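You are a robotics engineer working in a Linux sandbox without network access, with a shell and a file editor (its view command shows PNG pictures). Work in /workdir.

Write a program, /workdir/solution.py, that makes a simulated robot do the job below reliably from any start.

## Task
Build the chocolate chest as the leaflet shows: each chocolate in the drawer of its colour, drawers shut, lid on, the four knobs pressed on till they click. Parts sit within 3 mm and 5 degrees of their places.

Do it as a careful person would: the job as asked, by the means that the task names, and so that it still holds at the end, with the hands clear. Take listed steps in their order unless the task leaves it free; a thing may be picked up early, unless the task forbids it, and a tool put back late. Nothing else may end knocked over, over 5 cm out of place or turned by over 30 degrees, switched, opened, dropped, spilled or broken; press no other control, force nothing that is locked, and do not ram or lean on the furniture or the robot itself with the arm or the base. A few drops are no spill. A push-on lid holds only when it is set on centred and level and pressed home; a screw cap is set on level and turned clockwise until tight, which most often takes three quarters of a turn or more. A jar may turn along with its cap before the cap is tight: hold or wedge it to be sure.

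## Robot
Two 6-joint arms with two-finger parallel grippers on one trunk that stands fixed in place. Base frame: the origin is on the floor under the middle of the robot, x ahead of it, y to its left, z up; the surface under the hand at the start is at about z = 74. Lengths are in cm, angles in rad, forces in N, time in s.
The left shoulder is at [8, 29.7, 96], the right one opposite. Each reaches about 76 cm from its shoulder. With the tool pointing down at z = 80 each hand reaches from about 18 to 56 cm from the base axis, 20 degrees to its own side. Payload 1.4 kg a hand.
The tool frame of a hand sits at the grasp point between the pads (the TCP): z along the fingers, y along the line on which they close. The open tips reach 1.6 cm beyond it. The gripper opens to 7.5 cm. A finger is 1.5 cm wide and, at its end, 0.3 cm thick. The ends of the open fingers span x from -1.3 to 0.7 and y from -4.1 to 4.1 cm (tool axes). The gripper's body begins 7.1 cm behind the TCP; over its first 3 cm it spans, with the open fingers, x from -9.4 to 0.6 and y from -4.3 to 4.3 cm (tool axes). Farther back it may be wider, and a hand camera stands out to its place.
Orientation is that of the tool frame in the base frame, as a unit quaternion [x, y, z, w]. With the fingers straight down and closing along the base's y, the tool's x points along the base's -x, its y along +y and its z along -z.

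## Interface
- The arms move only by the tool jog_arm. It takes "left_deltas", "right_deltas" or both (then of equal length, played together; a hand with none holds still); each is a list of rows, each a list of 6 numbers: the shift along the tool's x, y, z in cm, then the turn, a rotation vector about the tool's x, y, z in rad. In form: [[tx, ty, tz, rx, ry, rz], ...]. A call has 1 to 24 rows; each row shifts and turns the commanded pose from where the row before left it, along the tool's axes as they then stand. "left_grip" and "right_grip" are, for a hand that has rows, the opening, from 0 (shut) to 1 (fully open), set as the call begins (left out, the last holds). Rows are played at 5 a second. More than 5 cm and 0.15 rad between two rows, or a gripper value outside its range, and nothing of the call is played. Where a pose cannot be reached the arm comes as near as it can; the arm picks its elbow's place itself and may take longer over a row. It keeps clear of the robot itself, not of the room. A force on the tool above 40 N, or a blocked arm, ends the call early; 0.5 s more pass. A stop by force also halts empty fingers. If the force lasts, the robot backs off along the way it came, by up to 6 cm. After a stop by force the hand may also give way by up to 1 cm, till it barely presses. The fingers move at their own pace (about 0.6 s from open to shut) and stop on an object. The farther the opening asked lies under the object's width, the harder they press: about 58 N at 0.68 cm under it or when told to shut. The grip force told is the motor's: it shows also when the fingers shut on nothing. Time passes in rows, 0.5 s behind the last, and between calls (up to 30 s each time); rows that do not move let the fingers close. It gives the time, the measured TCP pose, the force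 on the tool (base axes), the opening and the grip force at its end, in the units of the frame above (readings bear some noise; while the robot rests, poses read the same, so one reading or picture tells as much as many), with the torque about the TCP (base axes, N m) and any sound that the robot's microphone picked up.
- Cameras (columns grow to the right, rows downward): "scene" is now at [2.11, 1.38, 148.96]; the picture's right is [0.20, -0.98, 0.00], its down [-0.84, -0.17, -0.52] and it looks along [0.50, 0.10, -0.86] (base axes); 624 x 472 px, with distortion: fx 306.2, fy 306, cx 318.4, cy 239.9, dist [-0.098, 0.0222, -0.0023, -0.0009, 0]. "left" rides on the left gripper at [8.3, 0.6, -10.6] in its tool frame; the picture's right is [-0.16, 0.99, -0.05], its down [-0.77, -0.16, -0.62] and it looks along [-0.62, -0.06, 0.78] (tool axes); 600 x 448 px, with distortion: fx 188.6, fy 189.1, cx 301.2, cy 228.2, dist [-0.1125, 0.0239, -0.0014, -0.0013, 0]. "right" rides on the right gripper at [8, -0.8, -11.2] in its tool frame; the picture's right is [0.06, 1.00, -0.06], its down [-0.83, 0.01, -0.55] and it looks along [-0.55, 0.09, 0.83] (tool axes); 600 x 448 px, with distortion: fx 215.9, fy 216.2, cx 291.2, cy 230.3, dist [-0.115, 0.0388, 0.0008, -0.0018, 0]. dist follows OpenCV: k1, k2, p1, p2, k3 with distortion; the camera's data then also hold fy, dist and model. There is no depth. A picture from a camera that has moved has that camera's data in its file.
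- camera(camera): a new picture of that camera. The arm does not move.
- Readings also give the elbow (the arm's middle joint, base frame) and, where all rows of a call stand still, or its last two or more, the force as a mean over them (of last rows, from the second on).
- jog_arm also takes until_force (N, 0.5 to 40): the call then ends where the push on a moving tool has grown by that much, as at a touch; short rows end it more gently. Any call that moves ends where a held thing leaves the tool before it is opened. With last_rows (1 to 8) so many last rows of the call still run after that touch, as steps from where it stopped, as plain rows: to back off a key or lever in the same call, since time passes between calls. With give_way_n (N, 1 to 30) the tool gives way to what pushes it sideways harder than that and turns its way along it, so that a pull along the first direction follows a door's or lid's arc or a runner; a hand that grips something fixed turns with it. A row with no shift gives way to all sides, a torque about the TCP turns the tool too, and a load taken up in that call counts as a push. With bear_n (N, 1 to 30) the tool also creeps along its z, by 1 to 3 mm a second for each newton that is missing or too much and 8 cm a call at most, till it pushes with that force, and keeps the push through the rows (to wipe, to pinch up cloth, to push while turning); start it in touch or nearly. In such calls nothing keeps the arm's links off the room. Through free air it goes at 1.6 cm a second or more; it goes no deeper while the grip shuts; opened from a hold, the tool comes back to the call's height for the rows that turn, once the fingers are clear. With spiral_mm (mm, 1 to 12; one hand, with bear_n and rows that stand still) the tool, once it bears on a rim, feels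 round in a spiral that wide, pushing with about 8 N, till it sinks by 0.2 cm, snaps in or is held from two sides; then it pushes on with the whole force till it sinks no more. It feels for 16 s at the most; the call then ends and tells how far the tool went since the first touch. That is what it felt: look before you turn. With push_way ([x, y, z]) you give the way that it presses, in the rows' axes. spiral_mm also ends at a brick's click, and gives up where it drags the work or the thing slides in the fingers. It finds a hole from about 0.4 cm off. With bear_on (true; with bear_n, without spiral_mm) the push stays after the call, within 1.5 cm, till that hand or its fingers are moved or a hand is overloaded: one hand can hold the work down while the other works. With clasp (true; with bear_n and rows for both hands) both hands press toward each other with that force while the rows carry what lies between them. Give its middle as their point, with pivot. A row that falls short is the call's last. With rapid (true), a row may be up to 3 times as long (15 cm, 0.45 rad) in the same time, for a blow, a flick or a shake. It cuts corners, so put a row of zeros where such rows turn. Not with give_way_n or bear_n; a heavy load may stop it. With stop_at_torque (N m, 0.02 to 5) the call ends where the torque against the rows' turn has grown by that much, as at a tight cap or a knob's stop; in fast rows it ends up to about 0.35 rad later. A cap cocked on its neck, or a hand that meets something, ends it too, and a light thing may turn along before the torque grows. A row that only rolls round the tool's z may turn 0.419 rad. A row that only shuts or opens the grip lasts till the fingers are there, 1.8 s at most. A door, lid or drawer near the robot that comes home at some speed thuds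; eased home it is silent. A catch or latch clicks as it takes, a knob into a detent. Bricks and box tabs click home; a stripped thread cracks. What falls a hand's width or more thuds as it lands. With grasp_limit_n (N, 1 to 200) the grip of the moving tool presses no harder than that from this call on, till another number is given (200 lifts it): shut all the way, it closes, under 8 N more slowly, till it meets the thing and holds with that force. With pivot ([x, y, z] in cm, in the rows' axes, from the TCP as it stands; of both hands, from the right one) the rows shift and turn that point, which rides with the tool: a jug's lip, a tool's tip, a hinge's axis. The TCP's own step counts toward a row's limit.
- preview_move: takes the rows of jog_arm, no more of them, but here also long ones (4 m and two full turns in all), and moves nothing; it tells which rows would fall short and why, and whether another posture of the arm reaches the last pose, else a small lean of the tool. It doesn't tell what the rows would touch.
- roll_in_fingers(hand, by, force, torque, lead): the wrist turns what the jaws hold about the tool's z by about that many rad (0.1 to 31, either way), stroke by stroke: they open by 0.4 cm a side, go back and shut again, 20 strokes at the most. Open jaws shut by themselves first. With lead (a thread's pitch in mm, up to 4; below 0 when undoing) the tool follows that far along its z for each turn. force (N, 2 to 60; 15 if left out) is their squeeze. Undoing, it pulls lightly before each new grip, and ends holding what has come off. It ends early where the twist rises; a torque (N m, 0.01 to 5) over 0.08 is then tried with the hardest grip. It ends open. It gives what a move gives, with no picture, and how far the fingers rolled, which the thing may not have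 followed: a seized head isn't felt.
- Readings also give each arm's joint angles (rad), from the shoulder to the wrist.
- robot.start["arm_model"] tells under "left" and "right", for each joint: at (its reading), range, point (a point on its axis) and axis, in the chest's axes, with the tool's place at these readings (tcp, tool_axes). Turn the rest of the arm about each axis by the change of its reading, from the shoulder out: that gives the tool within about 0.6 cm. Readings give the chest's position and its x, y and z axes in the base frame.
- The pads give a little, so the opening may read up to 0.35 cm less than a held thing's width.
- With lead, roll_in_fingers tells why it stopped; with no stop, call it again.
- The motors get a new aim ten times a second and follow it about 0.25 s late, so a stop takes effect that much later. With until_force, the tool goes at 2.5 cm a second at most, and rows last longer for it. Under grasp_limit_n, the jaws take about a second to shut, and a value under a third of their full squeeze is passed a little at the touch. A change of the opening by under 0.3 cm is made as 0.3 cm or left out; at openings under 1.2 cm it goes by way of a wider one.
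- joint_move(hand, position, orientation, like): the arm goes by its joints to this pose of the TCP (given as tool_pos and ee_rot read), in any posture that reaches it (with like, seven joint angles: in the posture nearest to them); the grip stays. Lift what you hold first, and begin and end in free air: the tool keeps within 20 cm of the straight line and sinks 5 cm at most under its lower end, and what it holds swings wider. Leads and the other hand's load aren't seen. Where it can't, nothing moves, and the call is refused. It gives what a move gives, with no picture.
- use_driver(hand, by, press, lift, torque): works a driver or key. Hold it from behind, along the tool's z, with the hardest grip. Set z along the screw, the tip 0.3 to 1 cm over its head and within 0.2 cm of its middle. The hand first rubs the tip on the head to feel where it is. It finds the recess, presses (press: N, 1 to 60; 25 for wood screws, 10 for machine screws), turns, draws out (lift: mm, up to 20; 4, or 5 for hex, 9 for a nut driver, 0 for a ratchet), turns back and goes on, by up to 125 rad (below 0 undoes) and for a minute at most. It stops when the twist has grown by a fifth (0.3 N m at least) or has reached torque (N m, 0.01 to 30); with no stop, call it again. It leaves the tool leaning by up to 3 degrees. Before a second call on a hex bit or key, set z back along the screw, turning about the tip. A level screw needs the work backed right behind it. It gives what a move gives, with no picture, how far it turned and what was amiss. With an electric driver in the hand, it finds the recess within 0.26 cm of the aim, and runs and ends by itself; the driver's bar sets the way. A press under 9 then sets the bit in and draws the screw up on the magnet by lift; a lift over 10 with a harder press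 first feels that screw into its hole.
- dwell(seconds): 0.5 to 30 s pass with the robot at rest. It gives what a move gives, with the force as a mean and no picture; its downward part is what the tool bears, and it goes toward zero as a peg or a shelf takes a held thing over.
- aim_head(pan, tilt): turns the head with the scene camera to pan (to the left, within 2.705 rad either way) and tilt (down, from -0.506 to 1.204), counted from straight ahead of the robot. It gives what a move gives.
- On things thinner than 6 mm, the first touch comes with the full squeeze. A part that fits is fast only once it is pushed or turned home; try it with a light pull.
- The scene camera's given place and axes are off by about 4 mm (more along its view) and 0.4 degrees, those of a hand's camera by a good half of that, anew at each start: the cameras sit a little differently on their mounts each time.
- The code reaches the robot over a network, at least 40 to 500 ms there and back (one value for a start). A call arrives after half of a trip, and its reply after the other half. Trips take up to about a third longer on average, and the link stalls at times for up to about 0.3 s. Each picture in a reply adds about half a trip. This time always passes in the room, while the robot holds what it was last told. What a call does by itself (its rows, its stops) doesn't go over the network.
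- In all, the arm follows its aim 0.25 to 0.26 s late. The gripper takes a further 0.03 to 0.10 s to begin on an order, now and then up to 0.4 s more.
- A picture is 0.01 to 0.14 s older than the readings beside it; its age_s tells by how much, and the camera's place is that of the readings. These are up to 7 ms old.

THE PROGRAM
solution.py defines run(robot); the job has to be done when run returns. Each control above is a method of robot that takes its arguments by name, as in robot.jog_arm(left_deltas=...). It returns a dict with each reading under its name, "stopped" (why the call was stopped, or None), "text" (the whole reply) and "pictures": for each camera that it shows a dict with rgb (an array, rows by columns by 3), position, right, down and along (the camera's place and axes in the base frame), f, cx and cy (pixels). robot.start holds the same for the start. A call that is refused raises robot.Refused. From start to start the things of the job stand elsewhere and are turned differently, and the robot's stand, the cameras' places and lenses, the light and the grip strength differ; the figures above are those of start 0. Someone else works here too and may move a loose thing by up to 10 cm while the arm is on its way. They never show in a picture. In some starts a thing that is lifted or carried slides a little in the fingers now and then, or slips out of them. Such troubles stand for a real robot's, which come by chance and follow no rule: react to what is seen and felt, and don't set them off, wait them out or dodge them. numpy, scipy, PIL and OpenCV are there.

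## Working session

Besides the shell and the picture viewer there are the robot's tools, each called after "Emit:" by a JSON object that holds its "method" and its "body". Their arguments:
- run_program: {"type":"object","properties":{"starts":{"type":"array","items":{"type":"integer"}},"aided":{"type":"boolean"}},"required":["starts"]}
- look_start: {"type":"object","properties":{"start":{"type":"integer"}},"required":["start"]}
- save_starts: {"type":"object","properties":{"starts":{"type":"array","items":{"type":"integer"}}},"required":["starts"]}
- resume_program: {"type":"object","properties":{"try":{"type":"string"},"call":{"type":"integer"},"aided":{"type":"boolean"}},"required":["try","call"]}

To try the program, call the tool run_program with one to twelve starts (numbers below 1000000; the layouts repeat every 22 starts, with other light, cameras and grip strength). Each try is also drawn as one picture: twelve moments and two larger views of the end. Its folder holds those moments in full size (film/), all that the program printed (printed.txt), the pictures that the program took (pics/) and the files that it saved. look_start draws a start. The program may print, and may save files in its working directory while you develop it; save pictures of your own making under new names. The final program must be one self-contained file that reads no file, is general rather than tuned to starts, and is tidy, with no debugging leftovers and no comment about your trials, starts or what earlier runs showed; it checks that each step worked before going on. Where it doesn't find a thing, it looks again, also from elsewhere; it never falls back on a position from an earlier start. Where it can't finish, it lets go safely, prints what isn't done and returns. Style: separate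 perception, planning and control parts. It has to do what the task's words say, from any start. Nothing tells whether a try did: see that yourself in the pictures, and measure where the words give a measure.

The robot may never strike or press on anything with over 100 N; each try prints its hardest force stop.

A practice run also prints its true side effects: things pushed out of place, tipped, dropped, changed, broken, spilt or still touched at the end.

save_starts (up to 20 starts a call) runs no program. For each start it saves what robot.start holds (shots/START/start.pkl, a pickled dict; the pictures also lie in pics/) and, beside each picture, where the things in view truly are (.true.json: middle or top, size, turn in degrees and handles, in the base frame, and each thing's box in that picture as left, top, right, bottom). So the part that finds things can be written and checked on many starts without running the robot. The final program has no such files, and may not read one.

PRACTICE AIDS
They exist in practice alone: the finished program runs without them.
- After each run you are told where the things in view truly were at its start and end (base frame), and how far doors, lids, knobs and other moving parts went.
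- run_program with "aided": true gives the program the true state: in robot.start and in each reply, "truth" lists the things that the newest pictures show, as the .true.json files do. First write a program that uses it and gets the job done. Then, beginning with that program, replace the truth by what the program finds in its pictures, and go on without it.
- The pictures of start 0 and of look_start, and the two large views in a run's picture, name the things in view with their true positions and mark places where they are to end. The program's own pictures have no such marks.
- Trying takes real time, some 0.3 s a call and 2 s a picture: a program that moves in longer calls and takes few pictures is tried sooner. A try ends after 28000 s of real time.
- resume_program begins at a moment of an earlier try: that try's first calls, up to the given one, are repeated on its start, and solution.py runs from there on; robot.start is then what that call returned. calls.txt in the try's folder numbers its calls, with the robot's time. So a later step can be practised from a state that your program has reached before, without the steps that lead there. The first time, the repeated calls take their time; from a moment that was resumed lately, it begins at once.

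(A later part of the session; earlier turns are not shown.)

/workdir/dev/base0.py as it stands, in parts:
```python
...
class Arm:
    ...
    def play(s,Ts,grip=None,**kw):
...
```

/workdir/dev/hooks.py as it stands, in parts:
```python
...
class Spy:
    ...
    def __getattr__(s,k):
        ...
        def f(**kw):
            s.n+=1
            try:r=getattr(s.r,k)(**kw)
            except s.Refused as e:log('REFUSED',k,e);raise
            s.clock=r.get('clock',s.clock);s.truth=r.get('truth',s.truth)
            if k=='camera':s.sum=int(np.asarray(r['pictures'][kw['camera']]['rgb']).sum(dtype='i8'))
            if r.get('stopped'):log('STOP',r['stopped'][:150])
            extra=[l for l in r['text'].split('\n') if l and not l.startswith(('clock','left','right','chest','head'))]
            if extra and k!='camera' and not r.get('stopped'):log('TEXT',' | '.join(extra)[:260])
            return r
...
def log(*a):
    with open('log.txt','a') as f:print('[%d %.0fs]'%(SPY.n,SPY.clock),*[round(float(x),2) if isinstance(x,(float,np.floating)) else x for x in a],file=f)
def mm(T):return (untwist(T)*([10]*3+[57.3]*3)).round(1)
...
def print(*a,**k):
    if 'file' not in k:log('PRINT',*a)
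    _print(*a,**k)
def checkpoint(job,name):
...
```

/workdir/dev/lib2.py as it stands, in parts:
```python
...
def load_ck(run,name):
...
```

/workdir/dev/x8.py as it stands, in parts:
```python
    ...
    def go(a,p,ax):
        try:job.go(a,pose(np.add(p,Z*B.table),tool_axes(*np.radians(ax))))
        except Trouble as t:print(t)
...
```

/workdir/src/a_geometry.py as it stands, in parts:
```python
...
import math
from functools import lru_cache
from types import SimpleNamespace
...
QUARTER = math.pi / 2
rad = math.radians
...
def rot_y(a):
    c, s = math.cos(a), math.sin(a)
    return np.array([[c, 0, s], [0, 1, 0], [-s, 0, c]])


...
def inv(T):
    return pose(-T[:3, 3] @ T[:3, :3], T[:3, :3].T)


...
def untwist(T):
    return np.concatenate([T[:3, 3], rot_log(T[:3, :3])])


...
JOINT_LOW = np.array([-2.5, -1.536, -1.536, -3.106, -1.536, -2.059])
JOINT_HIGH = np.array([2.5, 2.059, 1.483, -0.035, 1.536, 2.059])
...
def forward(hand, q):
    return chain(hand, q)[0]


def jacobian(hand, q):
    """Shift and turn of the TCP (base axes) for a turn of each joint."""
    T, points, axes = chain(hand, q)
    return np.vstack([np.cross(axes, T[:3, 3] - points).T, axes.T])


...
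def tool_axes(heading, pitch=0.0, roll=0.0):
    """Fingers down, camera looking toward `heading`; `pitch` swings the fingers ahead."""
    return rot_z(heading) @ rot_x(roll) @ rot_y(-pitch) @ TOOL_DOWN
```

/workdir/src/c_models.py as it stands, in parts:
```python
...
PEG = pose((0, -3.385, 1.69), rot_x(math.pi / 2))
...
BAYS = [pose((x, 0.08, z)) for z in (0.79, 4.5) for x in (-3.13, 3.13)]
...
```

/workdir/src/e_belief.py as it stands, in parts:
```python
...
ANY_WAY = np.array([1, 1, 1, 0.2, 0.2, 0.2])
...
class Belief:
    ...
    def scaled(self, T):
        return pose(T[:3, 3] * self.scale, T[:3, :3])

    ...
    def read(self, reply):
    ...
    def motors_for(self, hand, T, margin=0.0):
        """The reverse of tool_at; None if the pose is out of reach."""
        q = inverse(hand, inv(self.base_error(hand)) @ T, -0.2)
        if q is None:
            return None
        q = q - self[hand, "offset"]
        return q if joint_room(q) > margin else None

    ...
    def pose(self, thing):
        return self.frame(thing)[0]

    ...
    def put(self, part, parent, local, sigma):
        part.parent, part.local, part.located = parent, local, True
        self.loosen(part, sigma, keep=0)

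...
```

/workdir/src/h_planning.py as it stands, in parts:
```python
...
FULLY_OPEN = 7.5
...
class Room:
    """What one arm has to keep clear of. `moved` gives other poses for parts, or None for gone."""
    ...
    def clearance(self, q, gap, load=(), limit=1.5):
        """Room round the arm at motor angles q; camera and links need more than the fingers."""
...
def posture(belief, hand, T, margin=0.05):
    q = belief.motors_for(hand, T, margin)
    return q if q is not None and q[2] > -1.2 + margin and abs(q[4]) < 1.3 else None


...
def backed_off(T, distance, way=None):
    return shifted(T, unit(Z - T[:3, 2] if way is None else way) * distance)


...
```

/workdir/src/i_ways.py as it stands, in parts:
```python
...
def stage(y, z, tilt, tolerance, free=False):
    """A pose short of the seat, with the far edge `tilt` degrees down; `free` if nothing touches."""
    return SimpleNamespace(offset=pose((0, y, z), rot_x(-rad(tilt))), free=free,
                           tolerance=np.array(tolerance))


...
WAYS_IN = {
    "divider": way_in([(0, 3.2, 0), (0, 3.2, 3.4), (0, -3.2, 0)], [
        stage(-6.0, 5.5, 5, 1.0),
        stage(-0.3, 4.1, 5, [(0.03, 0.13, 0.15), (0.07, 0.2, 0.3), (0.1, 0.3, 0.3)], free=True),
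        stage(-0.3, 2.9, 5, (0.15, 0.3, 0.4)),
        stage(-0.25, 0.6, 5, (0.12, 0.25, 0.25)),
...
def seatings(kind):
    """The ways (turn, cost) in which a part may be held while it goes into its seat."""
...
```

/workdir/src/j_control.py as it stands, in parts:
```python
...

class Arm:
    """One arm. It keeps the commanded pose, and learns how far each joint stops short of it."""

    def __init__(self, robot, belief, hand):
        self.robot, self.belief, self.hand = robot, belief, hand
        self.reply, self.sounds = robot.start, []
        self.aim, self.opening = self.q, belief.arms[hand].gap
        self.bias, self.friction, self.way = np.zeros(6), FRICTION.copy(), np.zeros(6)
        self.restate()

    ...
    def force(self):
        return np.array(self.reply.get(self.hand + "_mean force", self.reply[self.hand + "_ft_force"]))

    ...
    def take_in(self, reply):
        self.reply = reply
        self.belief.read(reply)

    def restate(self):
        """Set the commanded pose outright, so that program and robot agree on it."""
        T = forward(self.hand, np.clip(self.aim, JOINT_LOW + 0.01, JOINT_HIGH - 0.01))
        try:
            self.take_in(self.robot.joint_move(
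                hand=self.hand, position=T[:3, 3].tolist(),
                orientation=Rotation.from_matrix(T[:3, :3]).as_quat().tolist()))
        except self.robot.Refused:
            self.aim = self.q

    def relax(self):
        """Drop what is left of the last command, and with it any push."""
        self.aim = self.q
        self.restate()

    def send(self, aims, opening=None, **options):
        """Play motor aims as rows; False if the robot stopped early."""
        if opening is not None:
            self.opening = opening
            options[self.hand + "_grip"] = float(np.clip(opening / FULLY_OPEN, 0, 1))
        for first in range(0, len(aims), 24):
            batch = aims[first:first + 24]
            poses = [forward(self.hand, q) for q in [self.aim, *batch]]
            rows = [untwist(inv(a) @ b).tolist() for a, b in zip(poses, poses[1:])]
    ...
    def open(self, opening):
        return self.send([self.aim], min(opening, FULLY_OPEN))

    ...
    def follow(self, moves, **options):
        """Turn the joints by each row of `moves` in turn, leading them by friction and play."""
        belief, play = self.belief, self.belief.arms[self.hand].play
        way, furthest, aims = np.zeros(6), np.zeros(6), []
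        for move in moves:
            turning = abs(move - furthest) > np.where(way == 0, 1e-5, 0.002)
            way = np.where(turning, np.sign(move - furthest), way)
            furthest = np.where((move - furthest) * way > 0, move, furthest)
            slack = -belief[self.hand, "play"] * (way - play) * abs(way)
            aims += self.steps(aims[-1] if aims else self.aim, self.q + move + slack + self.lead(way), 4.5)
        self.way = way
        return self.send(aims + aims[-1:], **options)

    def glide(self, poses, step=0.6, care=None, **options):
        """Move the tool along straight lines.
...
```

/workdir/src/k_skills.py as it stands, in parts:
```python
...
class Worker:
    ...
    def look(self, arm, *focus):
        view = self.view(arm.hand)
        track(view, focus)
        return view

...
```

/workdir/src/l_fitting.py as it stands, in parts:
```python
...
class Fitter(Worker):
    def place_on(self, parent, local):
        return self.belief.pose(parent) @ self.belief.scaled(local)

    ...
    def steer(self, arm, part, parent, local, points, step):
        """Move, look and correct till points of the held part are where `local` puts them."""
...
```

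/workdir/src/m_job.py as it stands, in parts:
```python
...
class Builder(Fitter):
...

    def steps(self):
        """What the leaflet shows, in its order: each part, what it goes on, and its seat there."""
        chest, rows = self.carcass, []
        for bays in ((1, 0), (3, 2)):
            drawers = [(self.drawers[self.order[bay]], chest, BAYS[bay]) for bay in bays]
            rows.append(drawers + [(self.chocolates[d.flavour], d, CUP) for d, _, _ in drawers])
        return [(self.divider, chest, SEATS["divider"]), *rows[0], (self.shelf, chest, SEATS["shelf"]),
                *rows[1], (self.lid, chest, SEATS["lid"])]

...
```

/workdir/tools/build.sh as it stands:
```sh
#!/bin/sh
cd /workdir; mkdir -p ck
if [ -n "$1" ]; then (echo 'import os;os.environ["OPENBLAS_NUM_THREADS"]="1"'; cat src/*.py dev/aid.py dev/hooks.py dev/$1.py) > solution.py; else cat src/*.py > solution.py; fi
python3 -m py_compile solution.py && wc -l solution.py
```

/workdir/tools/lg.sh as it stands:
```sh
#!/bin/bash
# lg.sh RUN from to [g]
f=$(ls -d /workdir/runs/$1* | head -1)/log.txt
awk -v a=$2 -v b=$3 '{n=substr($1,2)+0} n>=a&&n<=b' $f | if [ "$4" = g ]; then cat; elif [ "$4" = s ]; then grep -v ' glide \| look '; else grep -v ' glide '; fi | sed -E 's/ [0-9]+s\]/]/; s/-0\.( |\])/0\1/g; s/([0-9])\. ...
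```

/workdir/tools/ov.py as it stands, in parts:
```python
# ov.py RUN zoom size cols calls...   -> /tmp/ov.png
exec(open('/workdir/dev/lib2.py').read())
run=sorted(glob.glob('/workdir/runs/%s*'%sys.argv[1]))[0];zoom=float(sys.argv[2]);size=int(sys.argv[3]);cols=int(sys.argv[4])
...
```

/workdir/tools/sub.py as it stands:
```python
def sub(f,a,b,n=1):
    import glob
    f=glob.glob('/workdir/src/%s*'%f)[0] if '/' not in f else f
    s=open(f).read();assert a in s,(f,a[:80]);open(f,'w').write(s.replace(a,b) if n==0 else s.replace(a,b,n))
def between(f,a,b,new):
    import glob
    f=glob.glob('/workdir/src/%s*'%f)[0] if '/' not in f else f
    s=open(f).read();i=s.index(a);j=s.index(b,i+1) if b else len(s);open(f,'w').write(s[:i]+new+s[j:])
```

View /tmp/ov.png

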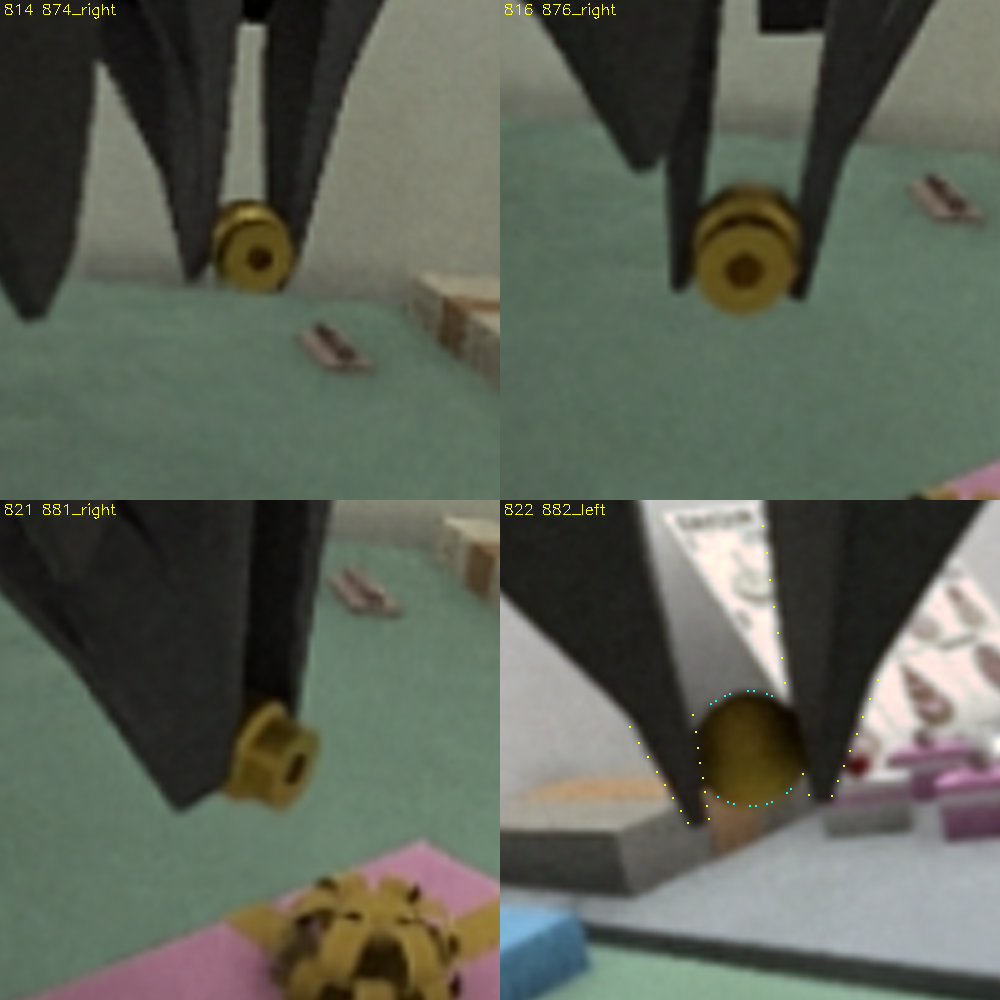

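```bash
cd /workdir && python3 - <<'E'
exec(open('tools/sub.py').read())
between('j_','''    def restate(self):''','''    def steps(self''','''    def restate(self):
        """Set the commanded pose outright, so that program and robot agree on it."""
        T = forward(self.hand, np.clip(self.aim, JOINT_LOW + 0.01, JOINT_HIGH - 0.01))
        with suppress(self.robot.Refused):
            self.take_in(self.robot.joint_move(
                hand=self.hand, position=T[:3, 3].tolist(),
                orientation=Rotation.from_matrix(T[:3, :3]).as_quat().tolist()))

    def relax(self):
        """Drop what is left of the last command, and with it any push."""
        if self.send(self.steps(self.aim, self.q, 3.0)):
            self.restate()

    def rows(self, aims):
        poses = [forward(self.hand, q) for q in [self.aim, *aims]]
        return [untwist(inv(a) @ b).tolist() for a, b in zip(poses, poses[1:])]

    def send(self, aims, opening=None, **options):
        if opening is not None:
            options[self.hand + "_grip"] = float(np.clip(opening / FULLY_OPEN, 0, 1))
        return all(play({self: aims[first:first + 24]}, **options) for first in range(0, len(aims), 24))

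''')
sub('j_','''class Arm:''','''def play(aims, **options):
    """Play motor aims, given for one arm or both, as rows; False if the robot stopped early."""
    robot = next(iter(aims)).robot
    reply = robot.jog_arm(**{arm.hand + "_deltas": arm.rows(aims[arm]) for arm in aims}, **options)
    for arm in aims:
        arm.take_in(reply)
        arm.aim = arm.q if reply["stopped"] else aims[arm][-1]
        pressed = abs(arm.aim - arm.q) > 0.003
        arm.belief.arms[arm.hand].play[pressed] = np.sign(arm.aim - arm.q)[pressed]
    for arm in aims:
        if reply["stopped"]:
            arm.restate()
    return not reply["stopped"]


class Arm:''')
sub('j_','''        self.reply, self.sounds = robot.start, []
        self.aim, self.opening = self.q, belief.arms[hand].gap
''','''        self.reply, self.aim = robot.start, self.q
''')
sub('j_','''        belief, play = self.belief, self.belief.arms[self.hand].play
''','''        belief, taken_up = self.belief, self.belief.arms[self.hand].play
''')
sub('j_','(way - play) * abs(way)','(way - taken_up) * abs(way)')
sub('a_','from functools','from contextlib import suppress\nfrom functools')
exec(open('dev/lib2.py').read())
job=load_ck('034_start2','held');B=job.belief
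for bay in BAYS:
  for psi in (-45,-30,-15,0,15,30,45):
    T=job.place_on(job.carcass,pose((bay[0,3],3.835,bay[2,3]+1.69),rot_y(rad(psi))@tool_axes(-QUARTER,rad(50))))@pose((0.7,0,-1.6))
    q=posture(B,'right',T,0)
    if q is not None:print(bay[:3,3],psi,q,round(Room(B,'right',{job.carcass:None}).clearance(q,5,limit=3),2),jacobian('right',q)[:3].T@B.pose(job.carcass)[:3,1]*-0.2/[80,80,80,10,10,10])
E
cat > dev/x9.py <<'E'
STIFF=np.array([80,80,80,10,10,10.])
def experiment(job,name):
    B=job.belief;L,R=job.arms['left'],job.arms['right']
    k=job.knobs[0];d=job.drawers[job.order[3]];bay=BAYS[3];C=job.carcass
    way=WAYS_IN['knob'];turn=seatings('knob')[0][0]
    back=lambda y:job.place_on(C,pose((bay[0,3],3.835+y,bay[2,3]+1.69),rot_y(rad(30))@tool_axes(-QUARTER,rad(50))))@pose((0.7,0,-1.6))
    job.go(R,back(2),4.5);job.look(R,C);R.glide([back(0.1)],step=.4);job.look(R,C)
    job.go(L,job.place_on(d,PEG@way.stages[0].offset@turn)@inv(k.local));job.look(L,k,d,C)
    job.steer(L,k,d,PEG@way.stages[1].offset@turn,way.points,way.stages[1])
    st=stage(0,0.0,0,0.2)
    job.steer(L,k,d,PEG@st.offset@turn,way.points,st)
    checkpoint(job,'on')
    push=B.pose(C)[:3,1];q0={L:L.q,R:R.q};sg={L:1,R:-1};C0=B.pose(C)
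    for F in (2,4,6,8,10,12,14,16,18,20,22,24,0):
        aims={a:q0[a]+sg[a]*F*jacobian(a.hand,q0[a])[:3].T@push/100/STIFF for a in (L,R)}
        n=3 if F else 14
        ok=play({a:list(np.linspace(a.aim,aims[a],n+1)[1:])+[aims[a]] for a in aims})
        txt=L.reply['text'];rep=L.reply
        job.look(L,k,d,C)
        print(F,ok,'FL',(L.force@C0[:3,:3]).round(),'FR',(R.force@C0[:3,:3]).round(),'knob',mm(inv(job.place_on(d,PEG@turn))@B.pose(k)),'chest',mm(inv(C0)@B.pose(C))[[0,1,5]])
        for a in (L,R):log('dq',((a.q-q0[a])*1000).round(),'K',(-jacobian(a.hand,a.q).T@np.r_[a.force/100,rep[a.hand+'_ft_torque']]/(a.aim-a.q)).round(1))
        if 'click' in txt:
            print(txt[-300:],list(rep));play({a:list(np.linspace(a.aim,q0[a],12)[1:]) for a in aims});break
        if not ok:break
    job.look(L,k,d,C)
    L.open(3.5);L.glide([backed_off(L.tool,3)]);B.put(k,d,B.scaled(PEG),ANY_WAY*.1);job.look(L,k,d,C)
E
tools/build.sh x9
```

```text
2464 solution.py
```

```bash
cd /workdir && python3 - <<'E'
exec(open('dev/lib2.py').read())
job=load_ck('034_start2','held');B=job.belief
print(B.pose(job.carcass)[:3,3],B['right','offset'])
for bay in BAYS:
 for p in (20,30,40,50):
  for psi in range(-90,91,15):
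    T=job.place_on(job.carcass,pose((bay[0,3],3.835,bay[2,3]+1.69),rot_y(rad(psi))@tool_axes(-QUARTER,rad(p))))@pose((0.7,0,-1.6))
    q=B.motors_for('right',T,-0.2)
    if q is not None and (bay is BAYS[0] or bay is BAYS[3]):print(bay[:3,3],p,psi,q,round(Room(B,'right',{job.carcass:None}).clearance(q,5,limit=3),2),jacobian('right',q)[:3].T@B.pose(job.carcass)[:3,1]*-0.2/[80,80,80,10,10,10])
E
```

```text
[41.79 -2.02 73.72] [ 0.01  0.01 -0.01 -0.   -0.   -0.13]
[-3.13  0.08  0.79] 20 0 [ 0.55  1.14 -0.67 -0.37  0.35  1.94] 0.62 [0.12 0.01 0.02 0.11 0.33 0.01]
[-3.13  0.08  0.79] 20 15 [ 0.53  0.86 -0.11 -0.91  0.41  1.96] -0.14 [0.12 0.01 0.02 0.12 0.33 0.01]
[-3.13  0.08  0.79] 20 30 [ 0.5   0.73  0.26 -1.4   0.48  1.97] -1.31 [0.12 0.01 0.03 0.12 0.33 0.01]
[-3.13  0.08  0.79] 20 45 [ 0.47  0.72  0.54 -1.92  0.56  1.95] -0.99 [0.12 0.01 0.03 0.11 0.33 0.01]
[-3.13  0.08  0.79] 20 60 [ 0.45  0.84  0.7  -2.48  0.64  1.89] -0.13 [0.12 0.02 0.03 0.08 0.33 0.01]
[-3.13  0.08  0.79] 20 75 [ 0.43  1.09  0.71 -3.05  0.69  1.8 ] -0.75 [0.12 0.02 0.03 0.04 0.34 0.01]
[-3.13  0.08  0.79] 30 0 [ 0.49  1.25 -0.86 -0.21  0.51  2.03] 1.82 [0.12 0.01 0.02 0.14 0.31 0.01]
[-3.13  0.08  0.79] 30 15 [ 0.46  0.94 -0.23 -0.77  0.58  2.06] 0.01 [0.12 0.02 0.03 0.15 0.31 0.01]
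[-3.13  0.08  0.79] 30 30 [ 0.43  0.8   0.15 -1.24  0.67  2.08] -1.03 [0.12 0.02 0.03 0.15 0.3  0.01]
[-3.13  0.08  0.79] 30 45 [ 0.4   0.77  0.43 -1.74  0.77  2.06] 0.08 [0.12 0.02 0.04 0.13 0.31 0.01]
[-3.13  0.08  0.79] 30 60 [ 0.37  0.86  0.6  -2.3   0.86  2.  ] -0.23 [0.12 0.02 0.04 0.1  0.31 0.01]
[-3.13  0.08  0.79] 30 75 [ 0.35  1.09  0.63 -2.9   0.93  1.87] -0.93 [0.12 0.02 0.03 0.06 0.33 0.01]
[-3.13  0.08  0.79] 40 15 [ 0.4   1.06 -0.41 -0.57  0.74  2.19] 0.97 [0.12 0.02 0.03 0.16 0.27 0.01]
[-3.13  0.08  0.79] 40 30 [ 0.37  0.91 -0.02 -1.02  0.84  2.23] 0.4 [0.12 0.02 0.04 0.16 0.26 0.01]
[-3.13  0.08  0.79] 40 45 [ 0.34  0.85  0.26 -1.48  0.95  2.24] -0.04 [0.12 0.02 0.04 0.15 0.26 0.01]
[-3.13  0.08  0.79] 40 60 [ 0.31  0.91  0.45 -2.01  1.07  2.17] -0.31 [0.12 0.02 0.04 0.12 0.27 0.01]
[-3.13  0.08  0.79] 40 75 [ 0.29  1.09  0.51 -2.66  1.16  1.99] -1.14 [0.12 0.02 0.04 0.07 0.29 0.01]
[-3.13  0.08  0.79] 50 90 [ 0.25  1.4   0.25 -3.24  1.41  1.67] -2.53 [ 0.12  0.03  0.03 -0.01  0.28  0.01]
[3.13 0.08 4.5 ] 20 -15 [ 0.54  1.16 -0.82  0.01  0.29  1.94] -0.56 [0.11 0.01 0.02 0.11 0.33 0.01]
[3.13 0.08 4.5 ] 20 0 [ 0.52  0.82 -0.22 -0.5   0.34  1.97] -1.63 [0.11 0.01 0.02 0.13 0.33 0.01]
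[3.13 0.08 4.5 ] 20 15 [ 0.49  0.61  0.19 -0.94  0.42  2.  ] -1.71 [0.11 0.01 0.03 0.14 0.32 0.01]
[3.13 0.08 4.5 ] 20 30 [ 0.45  0.48  0.52 -1.38  0.5   2.01] -1.74 [0.11 0.01 0.03 0.14 0.32 0.01]
[3.13 0.08 4.5 ] 20 45 [ 0.41  0.47  0.78 -1.89  0.6   2.  ] -0.9 [0.1  0.01 0.04 0.13 0.32 0.01]
[3.13 0.08 4.5 ] 20 60 [ 0.38  0.62  0.96 -2.49  0.69  1.94] 1.17 [0.1  0.02 0.04 0.1  0.33 0.01]
[3.13 0.08 4.5 ] 20 75 [ 0.35  0.94  0.99 -3.15  0.76  1.84] 1.97 [0.1  0.02 0.03 0.05 0.34 0.01]
[3.13 0.08 4.5 ] 30 -15 [ 0.48  1.28 -1.01  0.15  0.43  2.02] -0.23 [0.11 0.01 0.02 0.14 0.31 0.01]
[3.13 0.08 4.5 ] 30 0 [ 0.45  0.9  -0.33 -0.38  0.5   2.07] -1.09 [0.11 0.01 0.03 0.16 0.3  0.01]
[3.13 0.08 4.5 ] 30 15 [ 0.42  0.69  0.08 -0.8   0.59  2.12] -1.35 [0.11 0.01 0.03 0.17 0.3  0.01]
[3.13 0.08 4.5 ] 30 30 [ 0.38  0.56  0.4  -1.22  0.69  2.15] -1.26 [0.11 0.02 0.04 0.17 0.29 0.01]
[3.13 0.08 4.5 ] 30 45 [ 0.33  0.53  0.66 -1.69  0.8   2.14] -0.54 [0.11 0.02 0.04 0.16 0.29 0.01]
[3.13 0.08 4.5 ] 30 60 [ 0.29  0.64  0.85 -2.26  0.92  2.08] 1.24 [0.1  0.02 0.04 0.12 0.3  0.01]
[3.13 0.08 4.5 ] 30 75 [ 0.27  0.91  0.91 -2.95  1.01  1.93] 2.54 [0.1  0.02 0.04 0.07 0.32 0.01]
[3.13 0.08 4.5 ] 40 0 [ 0.39  1.01 -0.47 -0.22  0.64  2.19] -0.57 [0.11 0.02 0.03 0.17 0.27 0.01]
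[3.13 0.08 4.5 ] 40 75 [ 0.21  0.88  0.78 -2.61  1.23  2.12] 2.33 [0.1  0.02 0.04 0.09 0.28 0.01]
```

```bash
cd /workdir && python3 - <<'E'
exec(open('dev/lib2.py').read())
job=load_ck('034_start2','held');B=job.belief
for bay in BAYS:
 for p in (-20,-30):
  for psi in (0,10,20,30):
    T=job.place_on(job.carcass,pose((bay[0,3],3.835,bay[2,3]+1.69),rot_y(rad(psi))@tool_axes(QUARTER,rad(p))))@pose((-0.6,0,-1.6))
    q=B.motors_for('right',T,-0.2)
    if q is not None and (bay is BAYS[0] or bay is BAYS[3]):print(bay[:3,3],p,psi,q,round(Room(B,'right',{job.carcass:None}).clearance(q,5,limit=3),2),jacobian('right',q)[:3].T@B.pose(job.carcass)[:3,1]*-0.2/[80,80,80,10,10,10])
E
sed -i 's/rot_y(rad(30))@tool_axes(-QUARTER,rad(50))))@pose((0.7,0,-1.6))/rot_y(rad(15))@tool_axes(QUARTER,rad(-25))))@pose((-0.6,0,-1.6))/' dev/x9.py; tools/build.sh x9
```

```text
[-3.13  0.08  0.79] -20 0 [ 0.4   1.46 -1.2  -0.11  0.33 -1.04] 2.0 [ 0.12  0.02  0.02  0.16  0.26 -0.01]
[-3.13  0.08  0.79] -20 10 [ 0.38  1.15 -0.56 -0.59  0.4  -1.02] 0.61 [ 0.12  0.02  0.03  0.17  0.26 -0.01]
[-3.13  0.08  0.79] -20 20 [ 0.36  1.01 -0.25 -0.92  0.47 -1.  ] -1.17 [ 0.12  0.02  0.03  0.17  0.25 -0.01]
[-3.13  0.08  0.79] -20 30 [ 0.33  0.93 -0.02 -1.23  0.54 -1.  ] -1.48 [ 0.12  0.02  0.04  0.17  0.25 -0.01]
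[-3.13  0.08  0.79] -30 10 [ 0.34  1.32 -0.83 -0.39  0.55 -0.93] 0.54 [ 0.12  0.02  0.03  0.17  0.21 -0.01]
[-3.13  0.08  0.79] -30 20 [ 0.32  1.16 -0.47 -0.73  0.62 -0.9 ] -0.85 [ 0.12  0.02  0.03  0.17  0.21 -0.01]
[-3.13  0.08  0.79] -30 30 [ 0.3   1.07 -0.23 -1.03  0.71 -0.89] -1.36 [ 0.12  0.02  0.04  0.17  0.21 -0.01]
[3.13 0.08 4.5 ] -20 0 [ 0.35  1.01 -0.43 -0.41  0.32 -0.99] -1.55 [ 0.1   0.02  0.03  0.18  0.25 -0.01]
[3.13 0.08 4.5 ] -20 10 [ 0.33  0.87 -0.16 -0.69  0.4  -0.96] -1.08 [ 0.1   0.02  0.04  0.19  0.25 -0.01]
[3.13 0.08 4.5 ] -20 20 [ 0.3   0.77  0.07 -0.97  0.48 -0.94] -1.15 [ 0.1   0.02  0.04  0.19  0.25 -0.01]
[3.13 0.08 4.5 ] -20 30 [ 0.27  0.7   0.26 -1.24  0.56 -0.93] 0.65 [ 0.1   0.02  0.04  0.19  0.24 -0.01]
[3.13 0.08 4.5 ] -30 0 [ 0.3   1.14 -0.59 -0.27  0.47 -0.91] 0.22 [ 0.11  0.02  0.03  0.18  0.21 -0.01]
[3.13 0.08 4.5 ] -30 10 [ 0.28  1.   -0.32 -0.54  0.54 -0.86] -0.41 [ 0.1   0.02  0.04  0.19  0.2  -0.01]
[3.13 0.08 4.5 ] -30 20 [ 0.26  0.9  -0.1  -0.8   0.63 -0.83] 0.27 [ 0.1   0.02  0.04  0.19  0.2  -0.01]
[3.13 0.08 4.5 ] -30 30 [ 0.23  0.83  0.08 -1.05  0.72 -0.81] 1.69 [ 0.1   0.02  0.04  0.19  0.2  -0.01]
2464 solution.py
```

Emit:
{"method": "resume_program", "body": {"try": "034_start2", "call": 825, "aided": true}}

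```text
refused: call: 1 to 823 in that try
```

```bash
cd /workdir && python3 - <<'E'
s=open('dev/x9.py').read().split('\n')
i=[n for n,l in enumerate(s) if 'job.go(R' in l][0];s[i],s[i+1]=s[i+1],s[i]
open('dev/x9.py','w').write('\n'.join(s))
exec(open('tools/sub.py').read())
sub('/workdir/dev/hooks.py',"except s.Refused as e:log(","except s.Refused as e:s.n-=1;log(")
E
tools/build.sh x9
```

```text
2464 solution.py
```

Emit:
{"method": "resume_program", "body": {"try": "034_start2", "call": 823, "aided": true}}

```text
start 2: the program ran to its end; ended at 1088 s after 52 calls; force stops 0; side effects: none; picture: runs/035_start2/film.png
truly, at the start (base frame, cm): chest carcass middle [49.2, 29.1, 77.5], turned -82.0 degrees; gold divider middle [45.5, 61.9, 75.5], turned 13.0 degrees; white shelf insert middle [20.1, 56.0, 75.1], turned 124.0 degrees; gold bow lid middle [40.7, 4.4, 74.8], turned -176.0 degrees; blue paper drawer middle [60.0, 43.4, 74.8], turned -105.0 degrees; blue foil chocolate middle [61.0, 27.8, 74.3], turned -60.0 degrees; green paper drawer middle [40.9, 38.6, 74.8], turned 116.0 degrees; green foil chocolate middle [53.7, -16.6, 74.3], turned 156.0 degrees; purple paper drawer middle [54.7, 51.8, 74.8], turned -101.0 degrees; purple foil chocolate middle [55.0, -1.6, 74.3], turned 27.0 degrees; red paper drawer middle [34.5, 46.2, 74.8], turned 58.0 degrees; red foil chocolate middle [57.3, 13.8, 74.3], turned 149.0 degrees; gold drawer knob middle [40.1, 31.7, 74.1], turned -40.0 degrees; gold drawer knob middle [62.0, -0.7, 74.1], turned 135.0 degrees; gold drawer knob middle [58.3, 33.5, 74.1], turned 172.0 degrees; gold drawer knob middle [54.3, -11.4, 74.1], turned 109.0 degrees
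truly, at the end (base frame, cm): chest carcass middle [41.7, -2.0, 77.5], turned -135.0 degrees; gold divider middle [41.9, -2.1, 75.7], turned -135.0 degrees; white shelf insert middle [41.9, -2.1, 79.1], turned 45.0 degrees; gold bow lid middle [41.9, -2.2, 82.5], turned -135.0 degrees; blue paper drawer middle [43.5, 0.4, 75.6], turned -135.0 degrees; green paper drawer middle [39.6, -3.9, 75.6], turned -135.0 degrees; purple paper drawer middle [43.6, 0.3, 79.2], turned -137.0 degrees; red paper drawer middle [39.5, -4.0, 79.2], turned -135.0 degrees; gold drawer knob middle [36.8, -1.3, 79.2], turned -135.0 degrees; gold drawer knob middle [62.0, -0.7, 74.1], turned 135.0 degrees; gold drawer knob middle [58.3, 33.5, 74.1], turned 172.0 degrees; gold drawer knob middle [54.3, -11.4, 74.1], turned 109.0 degrees; blue card pack middle [85.8, -3.4, 74.9], turned -73.0 degrees
ckon:847 2 True FL [-0. -3. -0.] FR [-1.  1. -1.] knob [ 0.1 -1.3  0.8 -1.1  0.4 -0.1] chest [-0.2 -0.7  0.3]
4 True FL [-0. -3. -1.] FR [-1.  2. -0.] knob [-0.  -1.1  0.1 -0.9  0.4 -0.1] chest [-0.6 -0.8  0.5]
6 True FL [-1. -6.  1.] FR [1. 5. 0.] knob [-0.1 -0.8 -0.7 -0.3  0.2 -0.4] chest [-0.8 -0.7  0.4]
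8 True FL [-0. -8.  0.] FR [ 1.  8. -0.] knob [-0.  -0.7 -0.9 -0.  -0.  -0.5] chest [-0.9 -0.6  0.3]
10 True FL [ 0. -8. -0.] FR [ 0.  8. -1.] knob [-0.2 -0.7 -1.1  0.3 -0.  -0.4] chest [-1.  -0.6  0.3]
12 True FL [ -0. -12.  -1.] FR [-1. 11. -0.] knob [-0.2 -0.6 -1.1  0.6 -0.1 -0.5] chest [-1.  -0.5  0.2]
14 True FL [ -0. -12.  -1.] FR [ 0. 13. -0.] knob [-0.2 -0.6 -1.2  0.8 -0.1 -0.5] chest [-1.1 -0.5  0.2]
16 True FL [  0. -15.  -2.] FR [ 0. 14. -1.] knob [-0.5 -0.7 -7.8  1.4 -0.2 -0.7] chest [-1.3 -0.4  0.2]
18 True FL [ -0. -15.  -0.] FR [-0. 16. -1.] knob [-0.5 -0.6 -7.8  1.2 -0.2 -0.7] chest [-1.3 -0.4  0.2]
20 True FL [ -1. -18.  -1.] FR [ 1. 17. -1.] knob [-0.5 -0.6 -8.2  0.9 -0.2 -0.8] chest [-1.3 -0.3  0.2]
22 True FL [ -1. -21.  -0.] FR [ 1. 19.  1.] knob [-0.6 -0.6 -8.1  0.9 -0.2 -0.9] chest [-1.4 -0.3  0.2]
24 True FL [ -0. -21.  -1.] FR [ 0. 22. -1.] knob [-0.6 -0.7 -8.1  1.2 -0.2 -1. ] chest [-1.5 -0.2  0.2]
0 True FL [-0. -0. -0.] FR [-0.  0.  0.] knob [ 0.  -0.5 -7.1 -0.1 -0.1 -0.2] chest [ 0.8 -2.7  0.7]
cpu 7 calls 877
```

```bash
cd /workdir && tools/lg.sh 035_start2 825 880 | grep -v 'PRINT\| dq' | cut -c1-190; grep ' dq' runs/035_start2/log.txt | grep -v glide | sed -n '13,16p;23,24p'; python3 tools/ov.py 035_start2 3 170 3 $(grep 'look r' runs/035_start2/log.txt | sed 's/^\[//' | cut -d' ' -f1 | tail -1) 846 861r 863r 873r 877r
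```

```text
[825] RESTORED /workdir/ck/1031.2_37.97.pkl held 0.7
[830] look l [0.4 -0.6 -0.6 0.1 0.1 0] 5 | knob 1 1.00 1.00 0.96 [0 -0.1 0.1 0 0 0] | red drawer 1 0.88 0.92 0.50 [0.1 -0.2 0.2 -0.1 0 0] | carcass 0 0.50 0.51 0.20 [0 0 0 0 0 0]
[833] look r [-0.3 0.2 0.1 0 -0.1 0.1] 2 | carcass 1 0.93 0.89 0.13 [0 0 0 0 0 0]
[835] look r [0.1 0.3 -0.1 0 0 0.1] 2 | carcass 1 0.83 1.00 0.10 [0 0 0 0 0 0]
[839] look l [-0.1 -0.5 -0.9 0.2 0.4 -0.3] 6 | knob 1 0.81 1.00 0.96 [0 0 0.1 0.2 0 0] | carcass 1 0.65 0.78 0.17 [1.5 1.9 0 0 0 -2.9]
[844] look l [0.6 -0.7 -0.7 0.1 0.3 -0.1] 4 | knob 1 0.96 1.00 0.96 [0 0.1 0.1 0.2 0 0] | carcass 1 0.58 0.62 0.17 [0.3 2.2 0 0 0 3.3]
[844] STEER knob [0 0.85] False [-2.4 -3.5 -0.4] [-3.3 -3.5 -0.5] F [1 0 0]
[846] look l [0 0.1 0.6 -0.1 -0.2 0.2] 7 | knob 1 1.00 1.00 0.96 [0 0 0 0.2 -0.1 0] | carcass 1 0.66 0.62 0.21 [-1 -1.5 0 0 0 0.4]
[846] STEER knob [0 0] True [1.2 -1.1 0.4] [0.9 -1.1 0.5] F [-2 2 -1]
[847] CHECKPOINT on
[849] look l [-0.2 0.1 0.2 0 0 0] 7 | knob 1 1.00 1.00 0.96 [0 0 0 0.2 -0.1 0] | red drawer 1 0.64 0.93 0.48 [0 0 0 0 0 0] | carcass 1 0.63 0.67 0.18 [-0.2 -0.7 0 0 0 0.3]
[851] look l [-0.3 -0.1 -0.1 0.1 0 -0.1] 7 | knob 1 1.00 1.00 0.95 [0 0 0 0.2 -0.1 0] | red drawer 1 0.73 0.92 0.49 [0 0 0 0 0 0] | carcass 1 0.64 0.59 0.20 [-0.3 -0.1 0 0 0 0.2]
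[852] TEXT heard: snap
[853] look l [-0.3 -0.2 -0.2 0.1 0 -0.1] 7 | knob 1 1.00 1.00 0.95 [0 0 0 0.2 0 0] | red drawer 1 0.59 0.90 0.51 [0 0 0 0 0 0] | carcass 1 0.62 0.67 0.19 [-0.2 0.1 0 0 0 -0.1]
[855] look l [-0.1 -0.3 -0.3 0.1 0.1 -0.1] 6 | knob 1 1.00 1.00 0.96 [0 0 0 0.2 -0.1 0] | red drawer 1 0.70 0.91 0.51 [0 0 0 0 0 0] | carcass 1 0.70 0.58 0.21 [-0.1 0.1 0 0 0 -0.1]
[857] look l [0 -0.3 -0.2 0.1 0.1 -0.1] 6 | knob 1 1.00 1.00 0.95 [0 0 0 0.2 -0.1 0] | red drawer 1 0.73 0.92 0.49 [0 0 0 0 0 0] | carcass 1 0.81 0.62 0.21 [-0.1 0 0 0 0 0]
[859] look l [0.1 -0.3 -0.3 0.1 0.1 -0.1] 6 | knob 1 1.00 1.00 0.95 [0 0.1 0 0.2 0 0] | red drawer 1 0.77 0.90 0.49 [0 0 0 0 0 0] | carcass 1 0.82 0.59 0.20 [-0.1 0.1 0 0 0 -0.1]
[861] look l [0 -0.1 -0.1 0 0 0] 6 | knob 1 1.00 1.00 0.95 [0 0 0 0.1 0 0] | red drawer 1 0.45 0.93 0.50 [0 0 0 0 0 0] | carcass 1 0.83 0.54 0.21 [0 0 0 0 0 0]
[863] look l [-0.2 -0.3 -0.2 0.1 0 -0.1] 7 | knob 1 1.00 1.00 0.95 [0 0 0 0.1 0 0] | red drawer 1 0.79 0.92 0.49 [0 -6.5 0.1 -0.2 -0.1 -0.3] | carcass 1 0.84 0.68 0.21 [-0.2 0.1 0 0 0 0]
[865] look l [-0.1 0 -0.1 0 0 0] 7 | knob 1 1.00 1.00 0.95 [0 0 0 0.1 0.1 0] | red drawer 1 0.83 0.90 0.49 [0 0.1 0 0 0 0.2] | carcass 1 0.80 0.62 0.20 [0 0 0 0 0 0]
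[867] look l [-0.1 -0.1 -0.2 0 0 0] 6 | knob 1 1.00 1.00 0.95 [0 0 0 0.1 0 0] | red drawer 1 0.79 0.85 0.51 [-0.2 -0.1 0 0 0 0.5] | carcass 1 0.84 0.59 0.20 [-0.1 0.1 0 0 0 0]
[869] look l [-0.1 -0.1 -0.1 0 0 0] 7 | knob 1 1.00 1.00 0.95 [0 0 0 0.1 0 0] | red drawer 1 0.88 0.87 0.51 [0 0 0 0 -0.1 0.2] | carcass 1 0.86 0.62 0.20 [-0.1 0 0 0 0 0]
[871] look l [-0.2 -0.3 -0.4 0.1 0.1 -0.1] 7 | knob 1 0.97 1.00 0.95 [0 0 0 0.1 0 0] | red drawer 1 0.83 0.91 0.49 [0.1 0 0 0 0 -0.1] | carcass 1 0.83 0.69 0.19 [-0.1 0.1 0 0 0 0]
[873] look l [0.3 0 0.2 -0.1 -0.1 0.1] 6 | knob 1 1.00 1.00 0.95 [0 0 0 0.1 0 0] | red drawer 1 0.77 0.89 0.50 [-0.1 0 0.1 0 0 0.1] | carcass 1 0.62 0.60 0.21 [2.3 -2.6 0 0 0 0.5]
[874] look l [0.1 0 0.1 0 0 0.1] 6 | knob 1 1.00 1.00 0.95 [0 0 0 0.1 0 0] | red drawer 1 0.81 0.90 0.50 [0 0.1 0 0 0 0.1] | carcass 1 0.74 0.63 0.18 [0.1 0.2 0 0 0 -0.3]
[877] look l [-0.2 0 -0.1 0.1 -0.2 0.1] 7 | knob 1 1.00 1.00 0.96 [-0.5 0.6 -0.4 -0.2 -0.3 0] | red drawer 1 0.58 0.79 0.72 [0.3 0.2 0 0.1 0 -0.6] | carcass 1 0.69 0.53 0.27 [-0.2 1 0 0 0 -0
[861 1072s] dq [ 1. -2. -2. -5. 18. -7.] K [668.6  87.7  73.1  10.    9.    6.8]
[861 1072s] dq [ 7.  1. -2.  9. 10. -6.] K [ 81.1  72.7  64.4   9.7  10.3 -24.9]
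[863 1074s] dq [ 3. -3. -2. -3. 21. -8.] K [-67.4 102.6  81.3  11.3   9.6   0.3]
[863 1074s] dq [ 7.  1. -2. 10. 12. -5.] K [75.9 54.1 59.2  9.5 10.4 20. ]
[871 1081s] dq [  2.  -3.  -3.  -5.  25. -12.] K [379.5  88.   75.6  10.2   9.5   0.4]
[871 1081s] dq [11.  2.  1.  9. 17. -7.] K [80.3 65.4 70.9  9.8 10.7 33.2]
```

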